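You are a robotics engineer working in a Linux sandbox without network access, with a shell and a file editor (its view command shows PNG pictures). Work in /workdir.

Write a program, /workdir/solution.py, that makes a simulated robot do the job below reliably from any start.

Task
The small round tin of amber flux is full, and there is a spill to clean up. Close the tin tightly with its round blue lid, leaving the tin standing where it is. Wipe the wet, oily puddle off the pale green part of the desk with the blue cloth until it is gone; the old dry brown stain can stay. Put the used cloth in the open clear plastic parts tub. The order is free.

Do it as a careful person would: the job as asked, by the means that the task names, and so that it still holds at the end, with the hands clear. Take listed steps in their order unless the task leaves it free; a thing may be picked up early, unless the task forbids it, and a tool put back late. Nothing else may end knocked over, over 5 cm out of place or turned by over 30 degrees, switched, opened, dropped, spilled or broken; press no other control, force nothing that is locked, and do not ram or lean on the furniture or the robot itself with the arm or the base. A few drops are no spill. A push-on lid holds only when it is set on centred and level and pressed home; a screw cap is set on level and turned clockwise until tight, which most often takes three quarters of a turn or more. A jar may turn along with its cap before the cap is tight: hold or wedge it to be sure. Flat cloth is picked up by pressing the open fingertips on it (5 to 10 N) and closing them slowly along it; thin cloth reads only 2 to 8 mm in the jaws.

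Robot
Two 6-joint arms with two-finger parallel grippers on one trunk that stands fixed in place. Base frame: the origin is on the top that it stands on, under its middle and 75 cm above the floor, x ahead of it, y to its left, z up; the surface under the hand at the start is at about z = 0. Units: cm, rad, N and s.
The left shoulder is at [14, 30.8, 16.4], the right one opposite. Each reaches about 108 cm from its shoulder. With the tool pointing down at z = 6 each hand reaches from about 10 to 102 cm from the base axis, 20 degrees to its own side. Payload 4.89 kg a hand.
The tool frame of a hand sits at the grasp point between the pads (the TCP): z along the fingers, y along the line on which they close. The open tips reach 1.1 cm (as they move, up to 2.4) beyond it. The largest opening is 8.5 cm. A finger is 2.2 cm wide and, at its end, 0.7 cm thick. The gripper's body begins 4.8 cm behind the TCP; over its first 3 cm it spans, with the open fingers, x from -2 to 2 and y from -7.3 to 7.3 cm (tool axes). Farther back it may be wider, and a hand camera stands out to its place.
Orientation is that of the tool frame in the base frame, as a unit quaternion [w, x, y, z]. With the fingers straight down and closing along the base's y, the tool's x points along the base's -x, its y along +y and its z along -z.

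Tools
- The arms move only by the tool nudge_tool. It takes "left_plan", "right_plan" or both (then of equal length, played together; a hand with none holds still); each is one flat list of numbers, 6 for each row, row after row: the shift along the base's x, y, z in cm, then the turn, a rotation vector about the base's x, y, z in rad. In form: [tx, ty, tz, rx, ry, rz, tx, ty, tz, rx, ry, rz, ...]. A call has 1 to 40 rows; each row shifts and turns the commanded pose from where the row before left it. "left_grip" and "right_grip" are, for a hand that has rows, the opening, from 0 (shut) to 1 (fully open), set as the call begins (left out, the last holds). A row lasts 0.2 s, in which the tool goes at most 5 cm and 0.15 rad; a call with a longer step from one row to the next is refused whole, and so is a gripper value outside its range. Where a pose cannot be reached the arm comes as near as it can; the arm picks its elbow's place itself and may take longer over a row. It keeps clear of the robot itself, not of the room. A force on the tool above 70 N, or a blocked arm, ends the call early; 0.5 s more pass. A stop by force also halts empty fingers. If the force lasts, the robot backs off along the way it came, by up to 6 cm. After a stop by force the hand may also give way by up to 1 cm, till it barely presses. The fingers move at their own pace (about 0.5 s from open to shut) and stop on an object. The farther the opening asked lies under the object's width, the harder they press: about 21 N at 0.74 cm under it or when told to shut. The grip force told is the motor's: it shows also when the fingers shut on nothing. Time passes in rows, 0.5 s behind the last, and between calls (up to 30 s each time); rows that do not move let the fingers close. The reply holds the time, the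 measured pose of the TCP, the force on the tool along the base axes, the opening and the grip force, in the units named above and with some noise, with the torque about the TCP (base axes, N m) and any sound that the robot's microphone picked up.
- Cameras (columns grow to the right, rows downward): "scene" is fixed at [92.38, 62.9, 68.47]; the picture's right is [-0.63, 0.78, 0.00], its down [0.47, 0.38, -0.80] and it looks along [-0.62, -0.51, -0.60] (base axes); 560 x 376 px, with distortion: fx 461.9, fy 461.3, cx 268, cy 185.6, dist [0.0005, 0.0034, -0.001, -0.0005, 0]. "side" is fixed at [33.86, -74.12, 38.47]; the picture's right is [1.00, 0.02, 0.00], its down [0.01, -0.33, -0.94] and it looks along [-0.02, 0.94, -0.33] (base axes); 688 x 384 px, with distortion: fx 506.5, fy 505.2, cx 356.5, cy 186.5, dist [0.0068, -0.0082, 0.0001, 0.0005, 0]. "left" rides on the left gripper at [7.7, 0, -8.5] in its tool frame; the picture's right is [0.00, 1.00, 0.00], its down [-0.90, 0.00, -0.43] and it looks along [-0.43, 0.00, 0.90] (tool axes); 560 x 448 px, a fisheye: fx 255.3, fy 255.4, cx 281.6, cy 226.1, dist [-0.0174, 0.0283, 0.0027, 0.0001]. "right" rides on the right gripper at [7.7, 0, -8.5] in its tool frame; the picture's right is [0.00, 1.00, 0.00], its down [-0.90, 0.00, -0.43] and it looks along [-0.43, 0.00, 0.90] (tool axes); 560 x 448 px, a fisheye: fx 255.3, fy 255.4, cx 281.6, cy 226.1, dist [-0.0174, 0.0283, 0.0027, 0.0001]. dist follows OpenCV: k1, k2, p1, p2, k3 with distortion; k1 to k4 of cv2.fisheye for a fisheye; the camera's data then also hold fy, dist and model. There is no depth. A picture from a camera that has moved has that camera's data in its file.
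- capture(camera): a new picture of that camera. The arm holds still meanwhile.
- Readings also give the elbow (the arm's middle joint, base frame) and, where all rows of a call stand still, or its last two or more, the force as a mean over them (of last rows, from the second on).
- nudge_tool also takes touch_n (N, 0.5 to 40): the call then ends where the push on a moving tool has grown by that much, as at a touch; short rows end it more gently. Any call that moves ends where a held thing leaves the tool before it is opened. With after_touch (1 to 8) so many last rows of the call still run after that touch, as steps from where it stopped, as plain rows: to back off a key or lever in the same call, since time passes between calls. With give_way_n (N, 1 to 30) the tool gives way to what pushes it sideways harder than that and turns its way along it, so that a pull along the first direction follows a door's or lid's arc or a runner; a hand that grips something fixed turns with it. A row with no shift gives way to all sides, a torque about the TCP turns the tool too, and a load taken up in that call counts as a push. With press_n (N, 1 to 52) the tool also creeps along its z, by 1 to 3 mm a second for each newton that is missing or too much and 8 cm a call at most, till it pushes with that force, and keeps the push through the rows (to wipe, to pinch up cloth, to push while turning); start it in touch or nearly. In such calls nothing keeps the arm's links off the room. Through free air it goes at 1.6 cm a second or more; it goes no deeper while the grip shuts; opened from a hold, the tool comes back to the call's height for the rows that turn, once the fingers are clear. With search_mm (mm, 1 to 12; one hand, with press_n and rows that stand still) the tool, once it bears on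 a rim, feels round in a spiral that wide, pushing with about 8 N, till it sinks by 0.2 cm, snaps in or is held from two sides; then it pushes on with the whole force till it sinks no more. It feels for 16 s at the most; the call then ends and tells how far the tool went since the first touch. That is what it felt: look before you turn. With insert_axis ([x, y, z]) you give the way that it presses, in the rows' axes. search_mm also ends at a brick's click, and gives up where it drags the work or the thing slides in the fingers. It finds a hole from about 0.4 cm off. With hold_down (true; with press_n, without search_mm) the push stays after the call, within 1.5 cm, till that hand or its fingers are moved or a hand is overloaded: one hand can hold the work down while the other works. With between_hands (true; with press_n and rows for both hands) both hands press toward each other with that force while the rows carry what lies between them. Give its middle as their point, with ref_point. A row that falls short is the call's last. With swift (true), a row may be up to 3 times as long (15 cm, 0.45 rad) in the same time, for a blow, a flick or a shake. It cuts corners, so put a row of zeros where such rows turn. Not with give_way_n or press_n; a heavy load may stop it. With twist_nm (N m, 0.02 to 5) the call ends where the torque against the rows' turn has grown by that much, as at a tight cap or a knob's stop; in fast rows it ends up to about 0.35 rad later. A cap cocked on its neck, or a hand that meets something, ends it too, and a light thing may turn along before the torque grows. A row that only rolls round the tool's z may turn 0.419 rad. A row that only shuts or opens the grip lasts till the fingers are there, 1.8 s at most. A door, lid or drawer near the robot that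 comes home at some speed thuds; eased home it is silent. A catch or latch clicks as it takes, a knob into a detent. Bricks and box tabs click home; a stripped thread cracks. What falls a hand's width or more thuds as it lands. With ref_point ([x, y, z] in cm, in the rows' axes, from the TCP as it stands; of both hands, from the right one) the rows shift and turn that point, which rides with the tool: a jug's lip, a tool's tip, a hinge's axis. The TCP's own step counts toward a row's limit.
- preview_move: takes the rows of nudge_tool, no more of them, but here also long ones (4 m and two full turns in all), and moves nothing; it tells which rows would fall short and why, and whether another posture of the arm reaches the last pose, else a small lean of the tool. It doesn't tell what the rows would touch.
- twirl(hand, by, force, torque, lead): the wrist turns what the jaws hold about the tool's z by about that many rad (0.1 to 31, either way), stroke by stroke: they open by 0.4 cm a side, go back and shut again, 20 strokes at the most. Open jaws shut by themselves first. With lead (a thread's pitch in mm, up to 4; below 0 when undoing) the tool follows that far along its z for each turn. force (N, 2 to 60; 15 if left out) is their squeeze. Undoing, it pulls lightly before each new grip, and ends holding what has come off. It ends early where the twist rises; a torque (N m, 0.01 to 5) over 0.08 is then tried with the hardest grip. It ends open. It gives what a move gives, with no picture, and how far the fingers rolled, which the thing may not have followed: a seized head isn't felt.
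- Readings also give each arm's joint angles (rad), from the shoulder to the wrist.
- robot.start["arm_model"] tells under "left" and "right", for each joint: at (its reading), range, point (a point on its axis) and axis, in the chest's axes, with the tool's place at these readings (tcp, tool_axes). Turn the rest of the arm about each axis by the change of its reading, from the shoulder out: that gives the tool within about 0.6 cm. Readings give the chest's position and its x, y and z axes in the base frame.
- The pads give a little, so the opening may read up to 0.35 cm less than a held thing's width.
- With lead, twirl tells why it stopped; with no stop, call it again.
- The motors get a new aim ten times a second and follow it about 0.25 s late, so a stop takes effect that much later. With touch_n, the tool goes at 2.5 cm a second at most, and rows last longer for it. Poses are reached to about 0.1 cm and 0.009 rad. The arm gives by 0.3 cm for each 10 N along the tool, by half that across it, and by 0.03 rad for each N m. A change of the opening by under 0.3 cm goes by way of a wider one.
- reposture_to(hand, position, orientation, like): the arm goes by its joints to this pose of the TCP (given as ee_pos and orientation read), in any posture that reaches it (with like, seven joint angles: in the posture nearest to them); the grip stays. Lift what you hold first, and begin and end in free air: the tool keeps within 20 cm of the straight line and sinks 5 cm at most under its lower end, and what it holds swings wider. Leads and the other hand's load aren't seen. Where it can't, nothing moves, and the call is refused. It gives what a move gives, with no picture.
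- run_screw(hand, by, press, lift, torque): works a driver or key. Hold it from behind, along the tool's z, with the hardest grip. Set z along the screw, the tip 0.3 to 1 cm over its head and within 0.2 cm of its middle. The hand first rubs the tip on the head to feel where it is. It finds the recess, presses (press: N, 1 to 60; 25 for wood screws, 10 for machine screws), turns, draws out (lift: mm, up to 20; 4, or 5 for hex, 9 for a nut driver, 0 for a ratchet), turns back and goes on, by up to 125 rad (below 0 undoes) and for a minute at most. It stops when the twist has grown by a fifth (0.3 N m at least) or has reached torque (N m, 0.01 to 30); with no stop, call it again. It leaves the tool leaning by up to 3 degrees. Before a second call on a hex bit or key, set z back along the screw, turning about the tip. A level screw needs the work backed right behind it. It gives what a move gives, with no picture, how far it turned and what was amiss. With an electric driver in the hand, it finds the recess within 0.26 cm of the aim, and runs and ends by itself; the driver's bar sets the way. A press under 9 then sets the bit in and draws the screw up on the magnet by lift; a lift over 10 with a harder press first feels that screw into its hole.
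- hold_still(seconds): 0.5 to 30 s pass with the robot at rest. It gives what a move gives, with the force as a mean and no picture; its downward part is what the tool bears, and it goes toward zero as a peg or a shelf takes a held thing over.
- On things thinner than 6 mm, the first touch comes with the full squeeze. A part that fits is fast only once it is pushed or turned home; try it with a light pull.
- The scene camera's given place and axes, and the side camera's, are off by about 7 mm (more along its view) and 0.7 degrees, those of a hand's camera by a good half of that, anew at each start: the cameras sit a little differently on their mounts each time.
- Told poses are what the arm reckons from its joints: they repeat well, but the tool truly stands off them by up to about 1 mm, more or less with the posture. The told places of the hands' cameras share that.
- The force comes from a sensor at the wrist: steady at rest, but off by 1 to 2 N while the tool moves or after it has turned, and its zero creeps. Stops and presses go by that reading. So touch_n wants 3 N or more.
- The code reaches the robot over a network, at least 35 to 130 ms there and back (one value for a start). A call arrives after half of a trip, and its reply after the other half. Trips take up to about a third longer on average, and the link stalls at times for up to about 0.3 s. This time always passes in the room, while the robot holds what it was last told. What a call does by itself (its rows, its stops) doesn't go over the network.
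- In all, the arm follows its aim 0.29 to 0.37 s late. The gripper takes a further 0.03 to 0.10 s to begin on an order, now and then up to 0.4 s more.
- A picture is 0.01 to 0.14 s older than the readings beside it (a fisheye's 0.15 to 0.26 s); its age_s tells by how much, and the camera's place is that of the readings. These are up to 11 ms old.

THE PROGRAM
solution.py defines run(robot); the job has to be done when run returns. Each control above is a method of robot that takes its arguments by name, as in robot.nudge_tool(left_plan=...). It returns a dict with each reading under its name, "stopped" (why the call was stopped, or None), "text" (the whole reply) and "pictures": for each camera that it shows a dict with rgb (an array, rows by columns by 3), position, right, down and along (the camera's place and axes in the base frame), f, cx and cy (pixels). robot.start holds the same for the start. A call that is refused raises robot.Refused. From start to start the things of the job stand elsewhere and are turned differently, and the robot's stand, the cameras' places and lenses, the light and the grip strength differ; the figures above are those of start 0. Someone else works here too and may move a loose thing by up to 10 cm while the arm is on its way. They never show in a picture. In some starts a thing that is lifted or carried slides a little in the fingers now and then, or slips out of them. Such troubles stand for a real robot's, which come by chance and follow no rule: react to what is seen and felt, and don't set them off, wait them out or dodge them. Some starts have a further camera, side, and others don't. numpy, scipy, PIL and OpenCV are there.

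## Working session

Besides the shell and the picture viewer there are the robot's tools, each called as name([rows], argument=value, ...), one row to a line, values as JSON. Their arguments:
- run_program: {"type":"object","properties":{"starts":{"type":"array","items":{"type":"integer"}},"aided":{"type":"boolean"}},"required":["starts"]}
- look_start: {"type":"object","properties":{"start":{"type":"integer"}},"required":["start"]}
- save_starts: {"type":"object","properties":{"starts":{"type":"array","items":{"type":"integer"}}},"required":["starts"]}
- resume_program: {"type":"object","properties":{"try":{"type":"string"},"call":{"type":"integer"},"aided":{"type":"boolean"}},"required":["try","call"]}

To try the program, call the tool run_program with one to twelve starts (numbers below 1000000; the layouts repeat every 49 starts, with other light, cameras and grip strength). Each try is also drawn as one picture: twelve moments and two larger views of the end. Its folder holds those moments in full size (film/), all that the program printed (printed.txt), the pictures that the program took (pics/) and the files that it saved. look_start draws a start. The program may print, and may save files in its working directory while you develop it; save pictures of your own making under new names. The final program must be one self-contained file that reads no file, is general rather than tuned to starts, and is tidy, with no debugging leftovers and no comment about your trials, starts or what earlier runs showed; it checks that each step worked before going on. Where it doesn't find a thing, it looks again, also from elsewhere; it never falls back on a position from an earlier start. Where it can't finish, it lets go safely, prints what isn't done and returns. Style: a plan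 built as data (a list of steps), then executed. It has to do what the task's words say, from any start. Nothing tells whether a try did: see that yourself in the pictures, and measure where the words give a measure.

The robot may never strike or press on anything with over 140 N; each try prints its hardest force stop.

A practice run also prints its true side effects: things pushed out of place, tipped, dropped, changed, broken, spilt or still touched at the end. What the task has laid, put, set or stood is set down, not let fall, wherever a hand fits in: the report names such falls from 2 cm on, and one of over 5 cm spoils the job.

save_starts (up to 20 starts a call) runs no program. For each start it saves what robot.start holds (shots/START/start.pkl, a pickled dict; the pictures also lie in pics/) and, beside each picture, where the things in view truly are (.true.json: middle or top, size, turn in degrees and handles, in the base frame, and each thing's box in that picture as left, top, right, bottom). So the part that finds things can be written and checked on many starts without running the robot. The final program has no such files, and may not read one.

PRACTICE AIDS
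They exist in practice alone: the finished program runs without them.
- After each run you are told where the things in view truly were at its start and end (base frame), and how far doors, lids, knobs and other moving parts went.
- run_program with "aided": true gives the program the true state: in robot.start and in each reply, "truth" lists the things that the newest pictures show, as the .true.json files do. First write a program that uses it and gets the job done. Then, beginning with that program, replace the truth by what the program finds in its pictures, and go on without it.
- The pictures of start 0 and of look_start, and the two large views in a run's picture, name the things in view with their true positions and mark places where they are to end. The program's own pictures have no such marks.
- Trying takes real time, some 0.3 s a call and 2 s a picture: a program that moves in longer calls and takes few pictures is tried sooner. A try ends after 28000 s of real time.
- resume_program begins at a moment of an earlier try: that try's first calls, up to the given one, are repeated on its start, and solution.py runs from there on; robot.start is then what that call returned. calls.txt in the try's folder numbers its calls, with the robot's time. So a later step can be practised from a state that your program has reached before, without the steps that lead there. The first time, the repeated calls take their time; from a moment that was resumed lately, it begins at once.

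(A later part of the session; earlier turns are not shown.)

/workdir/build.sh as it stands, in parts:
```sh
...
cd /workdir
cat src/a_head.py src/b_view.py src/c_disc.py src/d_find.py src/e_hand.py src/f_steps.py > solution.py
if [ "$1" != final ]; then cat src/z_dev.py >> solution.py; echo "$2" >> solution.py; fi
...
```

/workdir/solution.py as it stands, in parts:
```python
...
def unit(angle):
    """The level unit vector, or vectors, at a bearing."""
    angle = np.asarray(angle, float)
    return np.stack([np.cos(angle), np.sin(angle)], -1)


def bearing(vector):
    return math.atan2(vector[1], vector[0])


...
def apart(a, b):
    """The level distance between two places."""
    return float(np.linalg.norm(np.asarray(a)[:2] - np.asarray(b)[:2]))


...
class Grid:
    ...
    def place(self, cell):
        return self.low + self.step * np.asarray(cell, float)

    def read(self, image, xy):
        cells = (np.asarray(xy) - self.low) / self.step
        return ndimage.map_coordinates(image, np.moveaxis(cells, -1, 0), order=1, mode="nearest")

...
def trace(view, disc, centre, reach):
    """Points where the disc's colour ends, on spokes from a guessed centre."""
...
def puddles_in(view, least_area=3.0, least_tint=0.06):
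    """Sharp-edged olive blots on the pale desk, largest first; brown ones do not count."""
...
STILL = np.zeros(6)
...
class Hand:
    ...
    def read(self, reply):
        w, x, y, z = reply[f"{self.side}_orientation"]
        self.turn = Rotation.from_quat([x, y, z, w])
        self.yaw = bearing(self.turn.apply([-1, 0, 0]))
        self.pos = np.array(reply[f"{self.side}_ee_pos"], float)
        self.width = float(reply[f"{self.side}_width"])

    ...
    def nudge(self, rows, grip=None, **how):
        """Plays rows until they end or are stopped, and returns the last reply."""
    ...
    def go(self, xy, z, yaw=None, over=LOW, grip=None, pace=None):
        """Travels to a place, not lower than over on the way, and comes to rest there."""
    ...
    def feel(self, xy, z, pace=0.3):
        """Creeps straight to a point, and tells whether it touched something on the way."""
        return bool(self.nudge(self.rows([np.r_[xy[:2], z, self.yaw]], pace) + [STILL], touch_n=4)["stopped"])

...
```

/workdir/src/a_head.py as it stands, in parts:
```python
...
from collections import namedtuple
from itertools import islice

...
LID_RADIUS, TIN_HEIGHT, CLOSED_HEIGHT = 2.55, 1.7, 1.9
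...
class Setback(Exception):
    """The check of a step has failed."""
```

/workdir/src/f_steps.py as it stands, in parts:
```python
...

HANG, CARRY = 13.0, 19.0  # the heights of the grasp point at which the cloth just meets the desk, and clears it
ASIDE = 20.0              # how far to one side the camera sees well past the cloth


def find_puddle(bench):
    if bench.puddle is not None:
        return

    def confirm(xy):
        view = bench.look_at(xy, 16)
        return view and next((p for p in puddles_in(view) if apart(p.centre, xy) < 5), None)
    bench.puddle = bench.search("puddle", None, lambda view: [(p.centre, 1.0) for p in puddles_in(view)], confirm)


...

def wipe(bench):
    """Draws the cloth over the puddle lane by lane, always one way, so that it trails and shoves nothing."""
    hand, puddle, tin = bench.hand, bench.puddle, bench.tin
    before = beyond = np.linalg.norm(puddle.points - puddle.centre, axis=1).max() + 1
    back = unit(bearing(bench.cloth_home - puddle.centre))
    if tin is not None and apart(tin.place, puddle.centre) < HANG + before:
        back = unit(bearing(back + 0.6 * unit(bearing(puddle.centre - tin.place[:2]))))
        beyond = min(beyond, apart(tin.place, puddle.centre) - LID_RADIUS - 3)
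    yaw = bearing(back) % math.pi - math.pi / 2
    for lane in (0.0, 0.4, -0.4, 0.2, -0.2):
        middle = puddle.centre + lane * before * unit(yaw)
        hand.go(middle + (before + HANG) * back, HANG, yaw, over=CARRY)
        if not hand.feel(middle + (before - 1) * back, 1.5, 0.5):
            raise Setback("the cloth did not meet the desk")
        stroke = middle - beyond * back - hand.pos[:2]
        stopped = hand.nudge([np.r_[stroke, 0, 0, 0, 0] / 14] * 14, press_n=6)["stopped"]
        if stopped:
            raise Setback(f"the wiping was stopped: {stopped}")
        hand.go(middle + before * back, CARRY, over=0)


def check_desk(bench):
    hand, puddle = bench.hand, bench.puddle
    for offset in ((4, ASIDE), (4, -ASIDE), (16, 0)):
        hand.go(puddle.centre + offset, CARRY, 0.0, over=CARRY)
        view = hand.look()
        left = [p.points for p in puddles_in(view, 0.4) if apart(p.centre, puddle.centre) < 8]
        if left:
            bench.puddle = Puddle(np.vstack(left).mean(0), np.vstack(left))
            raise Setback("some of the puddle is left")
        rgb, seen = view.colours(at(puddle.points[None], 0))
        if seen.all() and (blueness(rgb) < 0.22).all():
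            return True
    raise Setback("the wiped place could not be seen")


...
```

```bash
cd /workdir && python3 - <<'E'
p = 'src/f_steps.py'; s = open(p).read()
a = s.index('def wipe(bench):'); b = s.index('def check_desk(bench):')
s = s[:a] + '''def wipe(bench):
    """Draws the cloth over the puddle lane by lane, always one way, so that it trails and shoves nothing."""
    hand, puddle = bench.hand, bench.puddle
    tin = bench.tin and bench.tin.place[:2]
    reach = np.linalg.norm(puddle.points - puddle.centre, axis=1).max() + 1
    back = unit(bearing(bench.cloth_home - puddle.centre))
    if tin is not None and apart(tin, puddle.centre) < HANG + reach:
        back = unit(bearing(back + 0.6 * unit(bearing(puddle.centre - tin))))
    yaw = bearing(back) % math.pi - math.pi / 2
    for lane in (0.0, 0.4, -0.4, 0.2, -0.2):
        middle = puddle.centre + lane * reach * unit(yaw)
        hand.go(middle + (reach + HANG) * back, HANG, yaw, over=CARRY)
        if not hand.feel(middle + (reach - 1) * back, 1.5, 0.5):
            raise Setback("the cloth did not meet the desk")
        path = np.linspace(hand.pos[:2], middle - (reach + OVERRUN) * back, 21)
        clear = takewhile(lambda xy: tin is None or apart(xy, tin) > LID_RADIUS + 2, path[1:])
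        rows = [np.r_[path[1] - path[0], 0, 0, 0, 0] for _ in clear]
        stopped = hand.nudge(rows + [STILL], press_n=6)["stopped"]
        if stopped:
            raise Setback(f"the wiping was stopped: {stopped}")
        hand.go(middle + reach * back, CARRY, over=0)


''' + s[b:]
s = s.replace('''ASIDE = 20.0              # how far''', '''OVERRUN = 1.5             # how much farther a stroke ends past the puddle than it begins before it
ASIDE = 20.0              # how far''')
s = s.replace('puddles_in(view, 0.4) if', 'puddles_in(view, least_area=0.15, least_tint=0.025) if')
s = s.replace('''        left = [p.points for p in puddles_in(view, least_area=0.15, least_tint=0.025) if apart(p.centre, puddle.centre) < 8]
''', '''        traces = puddles_in(view, least_area=0.15, least_tint=0.025)
        left = [trace.points for trace in traces if apart(trace.centre, puddle.centre) < 8]
''').replace('trace.points for trace in traces if apart(trace.centre', 'blot.points for blot in blots if apart(blot.centre').replace('traces = puddles_in', 'blots = puddles_in')
open(p, 'w').write(s)
p = 'src/a_head.py'; s = open(p).read()
s = s.replace('from itertools import islice', 'from itertools import islice, takewhile')
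open(p, 'w').write(s)
E
./build.sh dev ""; grep -n "def check_desk" -A16 solution.py
```

```text
1210 solution.py
1010:def check_desk(bench):
1011-    hand, puddle = bench.hand, bench.puddle
1012-    for offset in ((4, ASIDE), (4, -ASIDE), (16, 0)):
1013-        hand.go(puddle.centre + offset, CARRY, 0.0, over=CARRY)
1014-        view = hand.look()
1015-        blots = puddles_in(view, least_area=0.15, least_tint=0.025)
1016-        left = [blot.points for blot in blots if apart(blot.centre, puddle.centre) < 8]
1017-        if left:
1018-            bench.puddle = Puddle(np.vstack(left).mean(0), np.vstack(left))
1019-            raise Setback("some of the puddle is left")
1020-        rgb, seen = view.colours(at(puddle.points[None], 0))
1021-        if seen.all() and (blueness(rgb) < 0.22).all():
1022-            return True
1023-    raise Setback("the wiped place could not be seen")
1024-
1025-
1026-def find_tub(bench):
```

run_program(starts=[105,136,125,117,121,217], aided=true)

```text
start 105: the program ran to its end; ended at 270 s after 116 calls; force stops 0; side effects: none; picture: runs/033_start105/film.png
truly, at the start (base frame, cm): flux tin middle [54.2, 19.2, 0.9], turned -88.0 degrees; microfibre cloth middle [45.7, 40.2, 0.3], its own corners [[56.8, 30.2, 0.3], [56.0, 50.6, 0.3], [35.4, 49.8, 0.3], [36.2, 29.4, 0.4]], 100% lying open; clear parts tub top [41.8, -18.9, 1.6], turned 125.0 degrees; black plastic cap middle [56.7, -8.7, 0.9], turned 45.0 degrees; white power bank middle [52.9, 1.5, 1.3], turned 34.0 degrees; precision screwdriver middle [50.8, -14.4, 0.9], turned 61.0 degrees; spare slide switch middle [47.8, -15.2, 2.0], turned 33.0 degrees; black pen middle [45.7, -1.0, 0.8], turned 55.0 degrees; clear parts tub middle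 [41.9, -18.8, 4.1], turned 125.0 degrees; pink plastic hook middle [41.4, -8.8, 0.7], turned -120.0 degrees; pink pull tab middle [40.3, -14.8, 1.8], turned -144.0 degrees; trimmer cover middle [54.4, -22.6, 1.0], turned 57.0 degrees; patterned trimmer body middle [41.6, -19.1, 2.7], turned -169.0 degrees; trimmer power button middle [52.9, -25.1, 1.0], slid to -0.0 (shut 0.0, open 0.1); flux tin lid middle [45.0, 10.0, 0.3], turned 90.0 degrees; soldering iron button middle [30.4, -6.8, 4.4], slid to -0.0 (shut 0.0, open 0.1)
truly, at the end (base frame, cm): flux tin middle [55.6, 17.4, 0.9], turned -61.0 degrees; microfibre cloth middle [41.8, -19.7, 5.0], its own corners [[46.4, -20.9, 1.9], [43.8, -11.3, 1.9], [36.5, -16.7, 3.7], [39.9, -21.1, 3.7]], 34% lying open; clear parts tub top [41.9, -18.9, 1.6], turned 125.0 degrees; clear parts tub middle [41.9, -18.9, 4.1], turned 125.0 degrees; patterned trimmer body middle [41.6, -19.1, 2.7], turned -169.0 degrees; spare slide switch middle [47.8, -15.2, 2.0], turned 33.0 degrees; black trimmer stand middle [40.5, -24.4, 3.1], turned 125.0 degrees; pink pull tab middle [40.3, -14.8, 1.8], turned -144.0 degrees; precision screwdriver middle [50.8, -14.4, 0.9], turned 61.0 degrees; wire nippers handle middle [41.4, -24.1, 0.8], turned to 0.0 degrees (shut -10.0, open 0.0); trimmer power button middle [52.9, -25.1, 1.0], slid to -0.0 (shut 0.0, open 0.1); trimmer cover middle [54.4, -22.6, 1.0], turned 57.0 degrees; wire nippers middle [38.9, -24.0, 0.9], turned 116.0 degrees; pink plastic hook middle [41.4, -8.8, 0.7], turned -120.0 degrees; wooden pry stick middle [38.9, -29.9, 1.2], turned 54.0 degrees; trimmer housing middle [49.3, -32.1, 1.0], turned 100.0 degrees
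truly, parts that move: trimmer power button slides from 0 (shut) to 1 (open) mm: -0 at the start, -0 to -0 on the way, -0 at the end; soldering iron button slides from 0 (shut) to 1 (open) mm: -0 at the start, -0 to -0 on the way, -0 at the end; vise wing screw turns from 5160 (shut) to -2160 (open) degrees: -0 at the start, -0 to -0 on the way, -0 at the end; curved tweezers leg turns from 0 (shut) to 3 (open) degrees: -0 at the start, -0 to -0 on the way, -0 at the end; vise jaw slides from -9 (shut) to 22 (open) mm: -0 at the start, -0 to -0 on the way, -0 at the end; cell charger spring contact slides from -1 (shut) to 2 (open) mm: -0.6 at the start, -0.6 to -0.6 on the way, -0.6 at the end; charger button slides from 0 (shut) to 1 (open) mm: -0 at the start, -0 to -0 on the way, -0 at the end; power bank button slides from 0 (shut) to 1 (open) mm: -0 at the start, -0 to -0 on the way, -0 at the end
done: close the tin
done: wipe up the puddle
done: put the cloth in the tub

start 136: the program ran to its end; ended at 263 s after 116 calls; force stops 0; side effects: none; picture: runs/033_start136/film.png
truly, at the start (base frame, cm): flux tin middle [59.1, 32.5, 0.9], turned -154.0 degrees; microfibre cloth middle [50.7, 50.2, 0.3], its own corners [[61.8, 40.2, 0.3], [61.0, 60.6, 0.3], [40.4, 59.8, 0.3], [41.2, 39.4, 0.4]], 100% lying open; clear parts tub top [46.8, -8.9, 1.6], turned 125.0 degrees; clear parts tub middle [46.9, -8.8, 4.1], turned 125.0 degrees; pink pull tab middle [45.3, -4.8, 1.8], turned -144.0 degrees; patterned trimmer body middle [46.6, -9.1, 2.7], turned -169.0 degrees; spare slide switch middle [52.8, -5.2, 2.0], turned 33.0 degrees; soldering iron button middle [35.4, 3.2, 4.4], slid to -0.0 (shut 0.0, open 0.1); pink plastic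 hook middle [46.4, 1.2, 0.7], turned -120.0 degrees; cordless soldering iron middle [35.4, 5.0, 3.4], turned 90.0 degrees; cell charger plug middle [27.5, 57.7, 5.6], turned 0.0 degrees; precision screwdriver middle [55.8, -4.4, 0.9], turned 61.0 degrees; black trimmer stand middle [45.5, -14.4, 3.1], turned 125.0 degrees; black pen middle [50.7, 9.0, 0.8], turned 55.0 degrees; soldering iron stand middle [35.4, 2.2, 2.0], turned 90.0 degrees; wire nippers handle middle [46.4, -14.1, 0.8], turned to 0.0 degrees (shut -10.0, open 0.0)
truly, at the end (base frame, cm): flux tin middle [60.3, 30.2, 0.9], turned -130.0 degrees; microfibre cloth middle [46.7, -8.5, 4.3], its own corners [[55.6, -8.7, 2.0], [51.3, -3.6, 1.9], [40.3, -14.0, 1.9], [44.0, -11.5, 1.8]], 34% lying open; clear parts tub top [46.8, -8.9, 1.6], turned 125.0 degrees; clear parts tub middle [46.8, -8.8, 4.1], turned 125.0 degrees; patterned trimmer body middle [46.6, -9.1, 2.7], turned -169.0 degrees; spare slide switch middle [52.8, -5.1, 2.0], turned 32.0 degrees; black trimmer stand middle [45.5, -14.4, 3.1], turned 125.0 degrees; pink pull tab middle [45.3, -4.8, 1.8], turned -144.0 degrees; precision screwdriver middle [55.8, -4.4, 0.9], turned 61.0 degrees; wire nippers handle middle [46.4, -14.1, 0.8], turned to 0.0 degrees (shut -10.0, open 0.0); trimmer power button middle [57.9, -15.1, 1.0], slid to -0.0 (shut 0.0, open 0.1); trimmer cover middle [59.4, -12.6, 1.0], turned 57.0 degrees; wire nippers middle [43.9, -14.0, 0.9], turned 116.0 degrees; pink plastic hook middle [46.4, 1.2, 0.7], turned -120.0 degrees; wooden pry stick middle [43.9, -19.9, 1.2], turned 54.0 degrees; trimmer housing middle [54.3, -22.1, 1.0], turned 100.0 degrees
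truly, parts that move: soldering iron button slides from 0 (shut) to 1 (open) mm: -0 at the start, -0 to -0 on the way, -0 at the end; wire nippers handle turns from -10 (shut) to 0 (open) degrees: 0 at the start, 0 to 0 on the way, 0 at the end; vise wing screw turns from 5160 (shut) to -2160 (open) degrees: -0 at the start, -0 to -0 on the way, -0 at the end; vise jaw slides from -9 (shut) to 22 (open) mm: -0 at the start, -0 to -0 on the way, -0 at the end; curved tweezers leg turns from 0 (shut) to 3 (open) degrees: -0 at the start, -0 to -0 on the way, -0 at the end; cell charger spring contact slides from -1 (shut) to 2 (open) mm: -0.6 at the start, -0.6 to -0.6 on the way, -0.6 at the end; charger button slides from 0 (shut) to 1 (open) mm: -0 at the start, -0 to -0 on the way, -0 at the end; power bank button slides from 0 (shut) to 1 (open) mm: -0 at the start, -0 to -0 on the way, -0 at the end
done: close the tin
done: wipe up the puddle
done: put the cloth in the tub

start 125: the program ran to its end; ended at 261 s after 115 calls; force stops 0; side effects: none; picture: runs/033_start125/film.png
truly, at the start (base frame, cm): flux tin middle [51.5, 16.7, 0.9], turned -132.0 degrees; microfibre cloth middle [45.7, 45.2, 0.3], its own corners [[56.8, 35.2, 0.3], [56.0, 55.6, 0.3], [35.4, 54.8, 0.3], [36.2, 34.4, 0.4]], 100% lying open; clear parts tub top [41.8, -13.9, 1.6], turned 125.0 degrees; cell charger plug middle [22.5, 52.7, 5.6], turned 0.0 degrees; spare slide switch middle [47.8, -10.2, 2.0], turned 33.0 degrees; clear parts tub middle [41.9, -13.8, 4.1], turned 125.0 degrees; black pen middle [45.7, 4.0, 0.8], turned 55.0 degrees; pink pull tab middle [40.3, -9.8, 1.8], turned -144.0 degrees; pink plastic hook middle [41.4, -3.8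, 0.7], turned -120.0 degrees; precision screwdriver middle [50.8, -9.4, 0.9], turned 61.0 degrees; soldering iron button middle [30.4, -1.8, 4.4], slid to -0.0 (shut 0.0, open 0.1); patterned trimmer body middle [41.6, -14.1, 2.7], turned -169.0 degrees; white power bank middle [52.9, 6.5, 1.3], turned 34.0 degrees; black plastic cap middle [56.7, -3.7, 0.9], turned 45.0 degrees; cordless soldering iron middle [30.4, 0.0, 3.4], turned 90.0 degrees; cell charger cord middle [23.4, 43.5, 0.7]
truly, at the end (base frame, cm): flux tin middle [52.1, 16.7, 0.9], turned -133.0 degrees; microfibre cloth middle [41.1, -13.9, 5.1], its own corners [[48.4, -15.1, 2.5], [45.3, -6.5, 1.9], [36.1, -13.8, 3.9], [39.9, -16.0, 3.9]], 31% lying open; clear parts tub top [41.9, -13.9, 1.6], turned 125.0 degrees; clear parts tub middle [41.9, -13.9, 4.1], turned 125.0 degrees; patterned trimmer body middle [41.6, -14.1, 2.7], turned -169.0 degrees; spare slide switch middle [47.8, -10.2, 2.0], turned 33.0 degrees; black trimmer stand middle [40.5, -19.4, 3.1], turned 125.0 degrees; pink pull tab middle [40.3, -9.8, 1.8], turned -144.0 degrees; precision screwdriver middle [50.8, -9.4, 0.9], turned 61.0 degrees; wire nippers handle middle [41.4, -19.1, 0.8], turned to 0.0 degrees (shut -10.0, open 0.0); trimmer power button middle [52.9, -20.1, 1.0], slid to -0.0 (shut 0.0, open 0.1); trimmer cover middle [54.4, -17.6, 1.0], turned 57.0 degrees; wire nippers middle [38.9, -19.0, 0.9], turned 116.0 degrees; pink plastic hook middle [41.4, -3.8, 0.7], turned -120.0 degrees; wooden pry stick middle [38.9, -24.9, 1.2], turned 54.0 degrees; trimmer housing middle [49.3, -27.1, 1.0], turned 100.0 degrees
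truly, parts that move: soldering iron button slides from 0 (shut) to 1 (open) mm: -0 at the start, -0 to -0 on the way, -0 at the end; vise wing screw turns from 5160 (shut) to -2160 (open) degrees: -0 at the start, -0 to -0 on the way, -0 at the end; vise jaw slides from -9 (shut) to 22 (open) mm: -0 at the start, -0 to -0 on the way, -0 at the end; curved tweezers leg turns from 0 (shut) to 3 (open) degrees: -0 at the start, -0 to -0 on the way, -0 at the end; trimmer power button slides from 0 (shut) to 1 (open) mm: -0 at the start, -0 to -0 on the way, -0 at the end; cell charger spring contact slides from -1 (shut) to 2 (open) mm: -0.6 at the start, -0.6 to -0.6 on the way, -0.6 at the end; power bank button slides from 0 (shut) to 1 (open) mm: -0 at the start, -0 to -0 on the way, -0 at the end; slide switch knob slides from 0 (shut) to 3 (open) mm: -0 at the start, -0 to -0 on the way, -0 at the end
done: close the tin
done: wipe up the puddle
done: put the cloth in the tub

start 117: the program ran to its end; ended at 266 s after 116 calls; force stops 0; side effects: none; picture: runs/033_start117/film.png
truly, at the start (base frame, cm): flux tin middle [55.8, 28.9, 0.9], turned -14.0 degrees; microfibre cloth middle [45.7, 50.2, 0.3], its own corners [[56.8, 40.2, 0.3], [56.0, 60.6, 0.3], [35.4, 59.8, 0.3], [36.2, 39.4, 0.4]], 100% lying open; clear parts tub top [41.8, -8.9, 1.6], turned 125.0 degrees; spare slide switch middle [47.8, -5.2, 2.0], turned 33.0 degrees; black pen middle [45.7, 9.0, 0.8], turned 55.0 degrees; pink plastic hook middle [41.4, 1.2, 0.7], turned -120.0 degrees; clear parts tub middle [41.9, -8.8, 4.1], turned 125.0 degrees; pink pull tab middle [40.3, -4.8, 1.8], turned -144.0 degrees; precision screwdriver middle [50.8,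 -4.4, 0.9], turned 61.0 degrees; white power bank middle [52.9, 11.5, 1.3], turned 34.0 degrees; black plastic cap middle [56.7, 1.3, 0.9], turned 45.0 degrees; patterned trimmer body middle [41.6, -9.1, 2.7], turned -169.0 degrees; soldering iron button middle [30.4, 3.2, 4.4], slid to -0.0 (shut 0.0, open 0.1); cordless soldering iron middle [30.4, 5.0, 3.4], turned 90.0 degrees; soldering iron stand middle [30.4, 2.2, 2.0], turned 90.0 degrees; flux tin lid middle [45.0, 20.0, 0.3], turned 90.0 degrees
truly, at the end (base frame, cm): flux tin middle [55.4, 28.1, 0.9], turned -4.0 degrees; microfibre cloth middle [41.4, -8.7, 4.9], its own corners [[47.8, -5.1, 2.8], [46.1, -3.6, 1.9], [36.1, -7.1, 3.5], [37.9, -11.8, 3.3]], 32% lying open; clear parts tub top [41.8, -8.8, 1.6], turned 125.0 degrees; clear parts tub middle [41.8, -8.8, 4.1], turned 125.0 degrees; patterned trimmer body middle [41.6, -9.1, 2.7], turned -169.0 degrees; spare slide switch middle [47.8, -5.2, 2.0], turned 33.0 degrees; black trimmer stand middle [40.5, -14.4, 3.1], turned 125.0 degrees; pink pull tab middle [40.3, -4.8, 1.8], turned -144.0 degrees; precision screwdriver middle [50.8, -4.4, 0.9], turned 61.0 degrees; wire nippers handle middle [41.4, -14.1, 0.8], turned to 0.0 degrees (shut -10.0, open 0.0); trimmer power button middle [52.9, -15.1, 1.0], slid to -0.0 (shut 0.0, open 0.1); trimmer cover middle [54.4, -12.6, 1.0], turned 57.0 degrees; wire nippers middle [38.9, -14.0, 0.9], turned 116.0 degrees; pink plastic hook middle [41.4, 1.2, 0.7], turned -120.0 degrees; wooden pry stick middle [38.9, -19.9, 1.2], turned 54.0 degrees; trimmer housing middle [49.3, -22.1, 1.0], turned 100.0 degrees
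truly, parts that move: soldering iron button slides from 0 (shut) to 1 (open) mm: -0 at the start, -0 to -0 on the way, -0 at the end; vise wing screw turns from 5160 (shut) to -2160 (open) degrees: -0 at the start, -0 to -0 on the way, -0 at the end; vise jaw slides from -9 (shut) to 22 (open) mm: -0 at the start, -0 to -0 on the way, -0 at the end; curved tweezers leg turns from 0 (shut) to 3 (open) degrees: -0 at the start, -0 to -0 on the way, -0 at the end; cell charger spring contact slides from -1 (shut) to 2 (open) mm: -0.6 at the start, -0.6 to -0.6 on the way, -0.6 at the end; charger button slides from 0 (shut) to 1 (open) mm: -0 at the start, -0 to -0 on the way, -0 at the end; power bank button slides from 0 (shut) to 1 (open) mm: -0 at the start, -0 to -0 on the way, -0 at the end; wire nippers handle turns from -10 (shut) to 0 (open) degrees: 0 at the start, 0 to 0 on the way, 0 at the end
done: close the tin
done: wipe up the puddle
done: put the cloth in the tub

start 121: the program ran to its end; ended at 385 s after 193 calls; force stops 0; side effects: none; picture: runs/033_start121/film.png
truly, at the start (base frame, cm): flux tin middle [54.3, 18.0, 0.9], turned -176.0 degrees; microfibre cloth middle [45.7, 45.2, 0.3], its own corners [[56.8, 35.2, 0.3], [56.0, 55.6, 0.3], [35.4, 54.8, 0.3], [36.2, 34.4, 0.4]], 100% lying open; clear parts tub top [41.8, -13.9, 1.6], turned 125.0 degrees; black plastic cap middle [56.7, -3.7, 0.9], turned 45.0 degrees; precision screwdriver middle [50.8, -9.4, 0.9], turned 61.0 degrees; spare slide switch middle [47.8, -10.2, 2.0], turned 33.0 degrees; white power bank middle [52.9, 6.5, 1.3], turned 34.0 degrees; clear parts tub middle [41.9, -13.8, 4.1], turned 125.0 degrees; black pen middle [45.7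, 4.0, 0.8], turned 55.0 degrees; trimmer cover middle [54.4, -17.6, 1.0], turned 57.0 degrees; pink pull tab middle [40.3, -9.8, 1.8], turned -144.0 degrees; pink plastic hook middle [41.4, -3.8, 0.7], turned -120.0 degrees; patterned trimmer body middle [41.6, -14.1, 2.7], turned -169.0 degrees; trimmer power button middle [52.9, -20.1, 1.0], slid to -0.0 (shut 0.0, open 0.1); black trimmer stand middle [40.5, -19.4, 3.1], turned 125.0 degrees; wire nippers handle middle [41.4, -19.1, 0.8], turned to 0.0 degrees (shut -10.0, open 0.0)
truly, at the end (base frame, cm): flux tin middle [54.1, 17.9, 0.9], turned -176.0 degrees; microfibre cloth middle [41.7, -14.5, 5.1], its own corners [[47.1, -15.1, 2.7], [44.4, -5.9, 1.9], [36.9, -11.6, 3.7], [40.0, -16.0, 3.8]], 33% lying open; clear parts tub top [41.9, -13.9, 1.6], turned 125.0 degrees; clear parts tub middle [41.9, -13.9, 4.1], turned 125.0 degrees; patterned trimmer body middle [41.6, -14.1, 2.7], turned -169.0 degrees; spare slide switch middle [47.8, -10.2, 2.0], turned 33.0 degrees; black trimmer stand middle [40.5, -19.5, 3.1], turned 125.0 degrees; pink pull tab middle [40.3, -9.8, 1.8], turned -144.0 degrees; precision screwdriver middle [50.8, -9.4, 0.9], turned 61.0 degrees; wire nippers handle middle [41.4, -19.1, 0.8], turned to 0.0 degrees (shut -10.0, open 0.0); trimmer power button middle [52.9, -20.1, 1.0], slid to -0.0 (shut 0.0, open 0.1); trimmer cover middle [54.4, -17.6, 1.0], turned 57.0 degrees; wire nippers middle [38.9, -19.0, 0.9], turned 116.0 degrees; pink plastic hook middle [41.4, -3.8, 0.7], turned -120.0 degrees; wooden pry stick middle [38.9, -24.9, 1.2], turned 54.0 degrees; trimmer housing middle [49.3, -27.1, 1.0], turned 100.0 degrees
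truly, parts that move: trimmer power button slides from 0 (shut) to 1 (open) mm: -0 at the start, -0 to -0 on the way, -0 at the end; wire nippers handle turns from -10 (shut) to 0 (open) degrees: 0 at the start, 0 to 0 on the way, 0 at the end; vise wing screw turns from 5160 (shut) to -2160 (open) degrees: -0 at the start, -0 to -0 on the way, -0 at the end; vise jaw slides from -9 (shut) to 22 (open) mm: -0 at the start, -0 to -0 on the way, -0 at the end; curved tweezers leg turns from 0 (shut) to 3 (open) degrees: -0 at the start, -0 to -0 on the way, -0 at the end; soldering iron button slides from 0 (shut) to 1 (open) mm: -0 at the start, -0 to -0 on the way, -0 at the end; cell charger spring contact slides from -1 (shut) to 2 (open) mm: -0.6 at the start, -0.6 to -0.6 on the way, -0.6 at the end; power bank button slides from 0 (shut) to 1 (open) mm: -0 at the start, -0 to -0 on the way, -0 at the end
lower_lid: the lid slipped out of the fingers
done: close the tin
done: wipe up the puddle
done: put the cloth in the tub

start 217: the program ran to its end; ended at 268 s after 116 calls; force stops 0; side effects: none; picture: runs/033_start217/film.png
truly, at the start (base frame, cm): flux tin middle [35.2, 22.9, 0.9], turned 4.0 degrees; microfibre cloth middle [45.7, 40.2, 0.3], its own corners [[56.8, 30.2, 0.3], [56.0, 50.6, 0.3], [35.4, 49.8, 0.3], [36.2, 29.4, 0.4]], 100% lying open; clear parts tub top [41.8, -18.9, 1.6], turned 125.0 degrees; black pen middle [45.7, -1.0, 0.8], turned 55.0 degrees; white power bank middle [52.9, 1.5, 1.3], turned 34.0 degrees; flux tin lid middle [45.0, 10.0, 0.3], turned 90.0 degrees; pink plastic hook middle [41.4, -8.8, 0.7], turned -120.0 degrees; black plastic cap middle [56.7, -8.7, 0.9], turned 45.0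 degrees; soldering iron button middle [30.4, -6.8, 4.4], slid to -0.0 (shut 0.0, open 0.1); spare slide switch middle [47.8, -15.2, 2.0], turned 33.0 degrees; precision screwdriver middle [50.8, -14.4, 0.9], turned 61.0 degrees; pink pull tab middle [40.3, -14.8, 1.8], turned -144.0 degrees; cordless soldering iron middle [30.4, -5.0, 3.4], turned 90.0 degrees; clear parts tub middle [41.9, -18.8, 4.1], turned 125.0 degrees; patterned trimmer body middle [41.6, -19.1, 2.7], turned -169.0 degrees; soldering iron stand middle [30.4, -7.8, 2.0], turned 90.0 degrees
truly, at the end (base frame, cm): flux tin middle [34.3, 22.1, 0.9], turned -21.0 degrees; microfibre cloth middle [42.0, -18.6, 4.6], its own corners [[46.4, -20.6, 1.9], [47.0, -13.6, 1.9], [36.2, -19.8, 2.7], [40.4, -23.9, 4.8]], 36% lying open; clear parts tub top [41.9, -18.9, 1.6], turned 125.0 degrees; clear parts tub middle [41.9, -18.9, 4.1], turned 125.0 degrees; patterned trimmer body middle [41.6, -19.1, 2.7], turned -169.0 degrees; spare slide switch middle [47.8, -15.2, 2.0], turned 33.0 degrees; black trimmer stand middle [40.5, -24.4, 3.1], turned 125.0 degrees; pink pull tab middle [40.3, -14.8, 1.8], turned -144.0 degrees; precision screwdriver middle [50.8, -14.4, 0.9], turned 61.0 degrees; wire nippers handle middle [41.4, -24.1, 0.8], turned to 0.0 degrees (shut -10.0, open 0.0); trimmer power button middle [52.9, -25.1, 1.0], slid to -0.0 (shut 0.0, open 0.1); trimmer cover middle [54.4, -22.6, 1.0], turned 57.0 degrees; wire nippers middle [38.9, -24.0, 0.9], turned 116.0 degrees; pink plastic hook middle [41.4, -8.8, 0.7], turned -120.0 degrees; wooden pry stick middle [38.9, -29.9, 1.2], turned 54.0 degrees; trimmer housing middle [49.3, -32.1, 1.0], turned 100.0 degrees
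truly, parts that move: soldering iron button slides from 0 (shut) to 1 (open) mm: -0 at the start, -0 to -0 on the way, -0 at the end; vise wing screw turns from 5160 (shut) to -2160 (open) degrees: -0 at the start, -0 to -0 on the way, -0 at the end; curved tweezers leg turns from 0 (shut) to 3 (open) degrees: -0 at the start, -0 to -0 on the way, -0 at the end; vise jaw slides from -9 (shut) to 22 (open) mm: -0 at the start, -0 to -0 on the way, -0 at the end; trimmer power button slides from 0 (shut) to 1 (open) mm: -0 at the start, -0 to -0 on the way, -0 at the end; cell charger spring contact slides from -1 (shut) to 2 (open) mm: -0.6 at the start, -0.6 to -0.6 on the way, -0.6 at the end; charger button slides from 0 (shut) to 1 (open) mm: -0 at the start, -0 to -0 on the way, -0 at the end; power bank button slides from 0 (shut) to 1 (open) mm: -0 at the start, -0 to -0 on the way, -0 at the end
done: close the tin
done: wipe up the puddle
done: put the cloth in the tub
```

```bash
cd /workdir && for s in 105 136 217; do echo "#### $s"; sed -n '/== wipe/,/== check_desk/p' runs/033_start$s/log.txt | grep -E "TRUE flux tin \[|^[0-9]|microfibre" | sed 's/stopped in row.*//' | cut -c1-190 | awk '/microfibre/{ if (p) print; p=0; next} {print; p = ($0 ~ /press_n/)} /TRUE flux tin/{p=1}' | sed 's/ F \[.*//' | head -34; done
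```

```text
#### 105
81 134.8 l 12  [36.67, 37.16, 12.97]
82 142.2 l 39 {'touch_n': 4} [41.62, 26.8, 3.73]
83 147.1 l 21 {'press_n': 6} [47.15, 14.94, 3.51]
      TRUE microfibre cloth [45.8, 17.1, 1.4] [[50.6, 18.4, 0.2], [47.8, 26.7, 0.3], [36.3, 19.6, 0.4], [42.6, 16.0, 0.4]] 4.5
84 150.7 l 14  [42.23, 25.34, 18.85]
85 154.2 l 14  [38.45, 38.03, 12.96]
86 161.6 l 39 {'touch_n': 4} [43.47, 27.51, 3.54]
87 166.6 l 21 {'press_n': 6} [49.02, 15.86, 3.41]
      TRUE flux tin [55.6, 17.4, 0.9] 0 -61.0
      TRUE microfibre cloth [47.0, 18.7, 1.3] [[49.2, 22.1, 0.3], [50.1, 27.2, 0.3], [38.0, 21.0, 0.8], [40.4, 23.4, 0.4]] 4.6
88 170.1 l 14  [44.03, 26.3, 18.77]
89 173.7 l 14  [34.79, 36.27, 13.03]
90 181.1 l 39 {'touch_n': 4} [39.83, 25.74, 3.61]
91 186.0 l 21 {'press_n': 6} [45.37, 14.04, 3.38]
      TRUE microfibre cloth [43.4, 16.7, 1.4] [[45.3, 20.2, 0.3], [46.2, 25.4, 0.3], [33.6, 17.5, 0.7], [36.7, 21.2, 0.4]] 4.5
92 189.6 l 14  [40.32, 24.58, 18.73]
93 193.1 l 14  [37.59, 37.56, 13.05]
94 200.6 l 39 {'touch_n': 4} [42.59, 27.02, 3.58]
95 205.5 l 21 {'press_n': 6} [48.15, 15.54, 3.38]
      TRUE microfibre cloth [46.2, 18.3, 1.3] [[47.9, 21.6, 0.3], [48.5, 26.9, 0.3], [36.7, 20.1, 0.5], [40.0, 22.9, 0.4]] 4.1
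96 209.1 l 14  [43.17, 25.84, 18.78]
97 212.6 l 14  [35.72, 36.68, 13.0]
98 220.1 l 39 {'touch_n': 4} [40.72, 26.15, 3.46]
99 225.0 l 21 {'press_n': 6} [46.32, 14.7, 3.34]
      TRUE microfibre cloth [44.4, 17.4, 1.3] [[46.4, 20.6, 0.3], [46.9, 25.9, 0.3], [34.7, 18.9, 0.7], [38.0, 22.0, 0.4]] 3.9
100 228.5 l 14  [41.27, 24.92, 18.76]
#### 136
81 129.7 l 13  [40.33, 46.33, 13.06]
82 137.4 l 39 {'touch_n': 4} [46.54, 35.64, 3.16]
83 142.2 l 21 {'press_n': 6} [52.48, 25.53, 2.97]
      TRUE microfibre cloth [50.0, 28.5, 1.5] [[53.0, 31.5, 0.3], [48.7, 36.8, 1.3], [41.5, 30.0, 1.8], [46.2, 28.5, 1.2]] 5.4
84 145.7 l 14  [46.84, 34.93, 18.75]
85 149.1 l 14  [42.07, 47.33, 13.02]
86 156.7 l 39 {'touch_n': 4} [48.24, 36.72, 3.11]
87 161.6 l 21 {'press_n': 6} [54.15, 26.41, 2.97]
      TRUE flux tin [60.3, 30.3, 0.9] 0 -131.0
      TRUE microfibre cloth [51.7, 29.6, 1.2] [[52.7, 34.9, 0.3], [50.4, 37.5, 0.3], [43.0, 31.2, 1.4], [45.0, 32.2, 1.0]] 5.2
88 165.0 l 14  [48.56, 35.87, 18.77]
      TRUE flux tin [60.3, 30.2, 0.9] 0 -130.0
      TRUE microfibre cloth [48.7, 35.8, 12.4] [[54.3, 36.3, 6.8], [52.8, 40.4, 6.1], [42.7, 35.2, 6.4], [45.2, 32.5, 6.5]] 18.2
89 168.4 l 14  [38.63, 45.37, 13.01]
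90 176.0 l 39 {'touch_n': 4} [44.82, 34.73, 3.08]
91 180.9 l 21 {'press_n': 6} [50.83, 24.41, 2.97]
      TRUE microfibre cloth [49.0, 27.5, 1.2] [[51.4, 32.0, 0.3], [49.5, 36.5, 0.3], [39.6, 28.8, 1.2], [41.7, 30.3, 0.9]] 5.0
92 184.3 l 14  [45.17, 33.96, 18.74]
93 187.8 l 14  [41.14, 46.85, 13.02]
94 195.4 l 39 {'touch_n': 4} [47.37, 36.1, 3.09]
95 200.2 l 21 {'press_n': 6} [53.32, 26.06, 2.98]
      TRUE microfibre cloth [51.1, 29.3, 1.2] [[52.5, 34.5, 0.3], [49.9, 37.4, 0.3], [42.2, 31.0, 1.2], [44.8, 32.3, 1.1]] 5.2
96 203.7 l 14  [47.7, 35.51, 18.76]
97 207.1 l 14  [39.5, 45.72, 12.98]
98 214.8 l 39 {'touch_n': 4} [45.73, 35.39, 3.07]
99 219.7 l 21 {'press_n': 6} [51.65, 24.89, 2.98]
      TRUE microfibre cloth [49.6, 28.0, 1.2] [[51.5, 32.7, 0.3], [49.4, 36.7, 0.3], [40.4, 29.4, 1.1], [42.7, 30.8, 1.0]] 5.0
100 223.1 l 14  [46.01, 34.46, 18.75]
#### 217
81 135.2 l 13  [55.27, 35.02, 12.98]
82 142.2 l 39 {'touch_n': 4} [48.55, 26.25, 4.12]
83 147.2 l 21 {'press_n': 6} [40.45, 15.78, 3.9]
      TRUE microfibre cloth [42.4, 17.7, 1.4] [[46.4, 12.8, 0.3], [51.7, 20.4, 0.3], [40.6, 27.6, 1.6], [38.6, 18.6, 0.2]] 5.1
84 150.7 l 14  [47.27, 24.69, 18.8]
85 154.2 l 14  [56.72, 33.82, 13.01]
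86 161.5 l 39 {'touch_n': 4} [49.93, 24.8, 3.87]
87 166.4 l 21 {'press_n': 6} [41.96, 14.7, 3.65]
      TRUE microfibre cloth [43.8, 17.0, 1.4] [[47.4, 14.3, 0.3], [53.3, 18.8, 0.3], [41.9, 26.4, 0.5], [42.1, 20.2, 0.3]] 5.4
88 170.0 l 14  [48.77, 23.47, 18.77]
89 173.5 l 14  [53.69, 36.19, 12.96]
90 180.7 l 39 {'touch_n': 4} [46.74, 27.13, 3.87]
91 185.7 l 21 {'press_n': 6} [39.09, 17.05, 3.62]
      TRUE flux tin [34.3, 22.1, 0.9] 0 -21.0
      TRUE microfibre cloth [41.1, 19.4, 1.5] [[44.3, 16.9, 0.3], [50.6, 20.6, 0.3], [39.7, 28.7, 1.0], [39.9, 22.7, 0.3]] 5.3
92 189.2 l 14  [45.58, 25.87, 18.75]
93 192.8 l 14  [56.02, 34.5, 13.04]
94 200.1 l 39 {'touch_n': 4} [49.09, 25.32, 3.72]
95 205.0 l 21 {'press_n': 6} [41.43, 15.25, 3.48]
      TRUE microfibre cloth [43.2, 17.8, 1.4] [[46.1, 15.6, 0.3], [52.9, 18.9, 0.3], [41.5, 26.8, 0.3], [42.6, 22.2, 0.3]] 5.4
96 208.6 l 14  [47.87, 24.11, 18.78]
97 212.1 l 14  [54.58, 35.58, 12.99]
98 219.4 l 39 {'touch_n': 4} [47.53, 26.44, 3.73]
99 224.3 l 21 {'press_n': 6} [39.9, 16.32, 3.5]
      TRUE microfibre cloth [41.8, 18.7, 1.4] [[44.5, 16.7, 0.3], [51.3, 20.0, 0.3], [40.7, 27.7, 0.3], [41.8, 22.3, 0.2]] 5.6
100 227.9 l 14  [46.36, 25.24, 18.74]
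```

View /workdir/runs/033_start105/film.png

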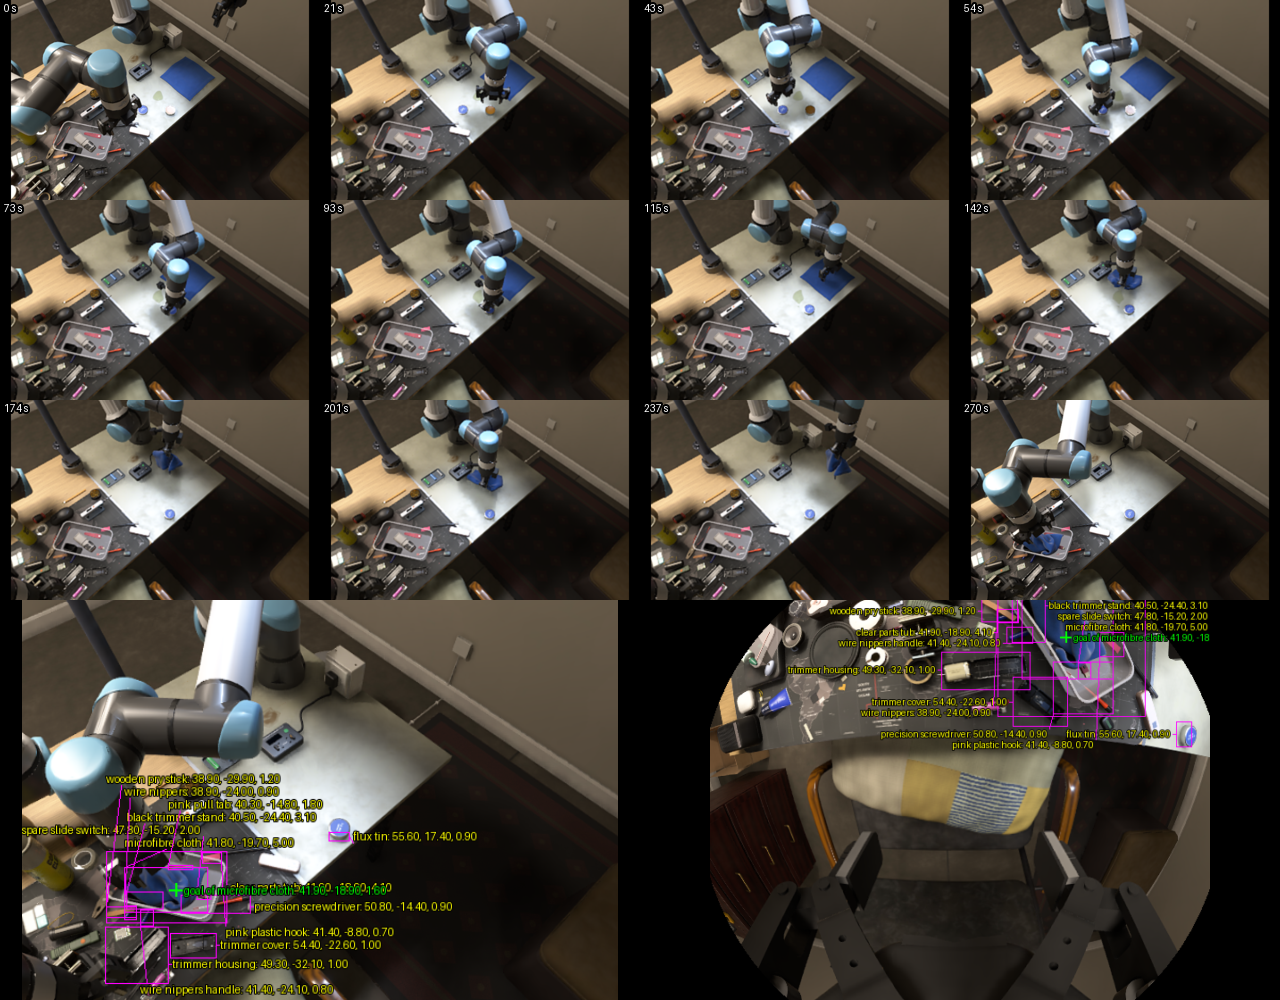

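```bash
cd /workdir && python3 - <<'E'
p = 'src/f_steps.py'; s = open(p).read()
a = s.index('def wipe(bench):'); b = s.index('def check_desk(bench):')
s = s[:a] + '''def wipe(bench):
    """Draws the cloth over the puddle lane by lane, always one way, so that it trails and stops short of the tin."""
    hand, puddle, tin = bench.hand, bench.puddle, bench.tin
    reach = np.linalg.norm(puddle.points - puddle.centre, axis=1).max() + 1
    back = unit(bearing(bench.cloth_home - puddle.centre))
    tin_is_near = tin is not None and apart(tin.place, puddle.centre) < HANG + reach
    if tin_is_near:
        back = unit(bearing(back + 0.6 * unit(bearing(puddle.centre - tin.place[:2]))))
    yaw = bearing(back) % math.pi - math.pi / 2
    for lane in LANES:
        middle, beyond = puddle.centre + lane * unit(yaw), reach + OVERRUN
        if tin_is_near:
            ahead, aside = (middle - tin.place[:2]) @ np.array([back, unit(yaw)]).T
            beyond = min(beyond, ahead - np.interp(abs(aside), *WEDGE))
        if beyond < 0:
            continue
        hand.go(middle + (reach + HANG) * back, HANG, yaw, over=CARRY)
        if not hand.feel(middle + (reach - 1) * back, 1.5, 0.5):
            raise Setback("the cloth did not meet the desk")
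        stroke = middle - beyond * back - hand.pos[:2]
        stopped = hand.nudge([np.r_[stroke, 0, 0, 0, 0] / 18] * 18, press_n=6)["stopped"]
        if stopped:
            raise Setback(f"the wiping was stopped: {stopped}")
        hand.go(middle + reach * back, CARRY, over=0)


''' + s[b:]
a = s.index('HANG, CARRY = 13.0'); b = s.index('def find_puddle(bench):')
s = s[:a] + '''HANG, CARRY = 13.0, 19.0             # heights of the grasp point at which the cloth just meets the desk, and clears it
ASIDE = 20.0                         # how far to one side the camera sees well past the cloth
LANES = (0.0, 2.4, -2.4, 1.2, -1.2)  # of the strokes, from the puddle's middle
OVERRUN = 2.0                        # of a stroke past the puddle

# The trailing cloth spreads out: it meets a tin that is so far aside of the fingers when that is so far ahead of them.
WEDGE = ((3.0, 6.0, 9.0, 10.0), (4.3, 1.5, -5.0, -20.0))


''' + s[b:]
open(p, 'w').write(s)
p = 'src/a_head.py'; s = open(p).read()
s = s.replace('from itertools import islice, takewhile', 'from itertools import islice')
open(p, 'w').write(s)
E
./build.sh dev ""
```

```text
1217 solution.py
```

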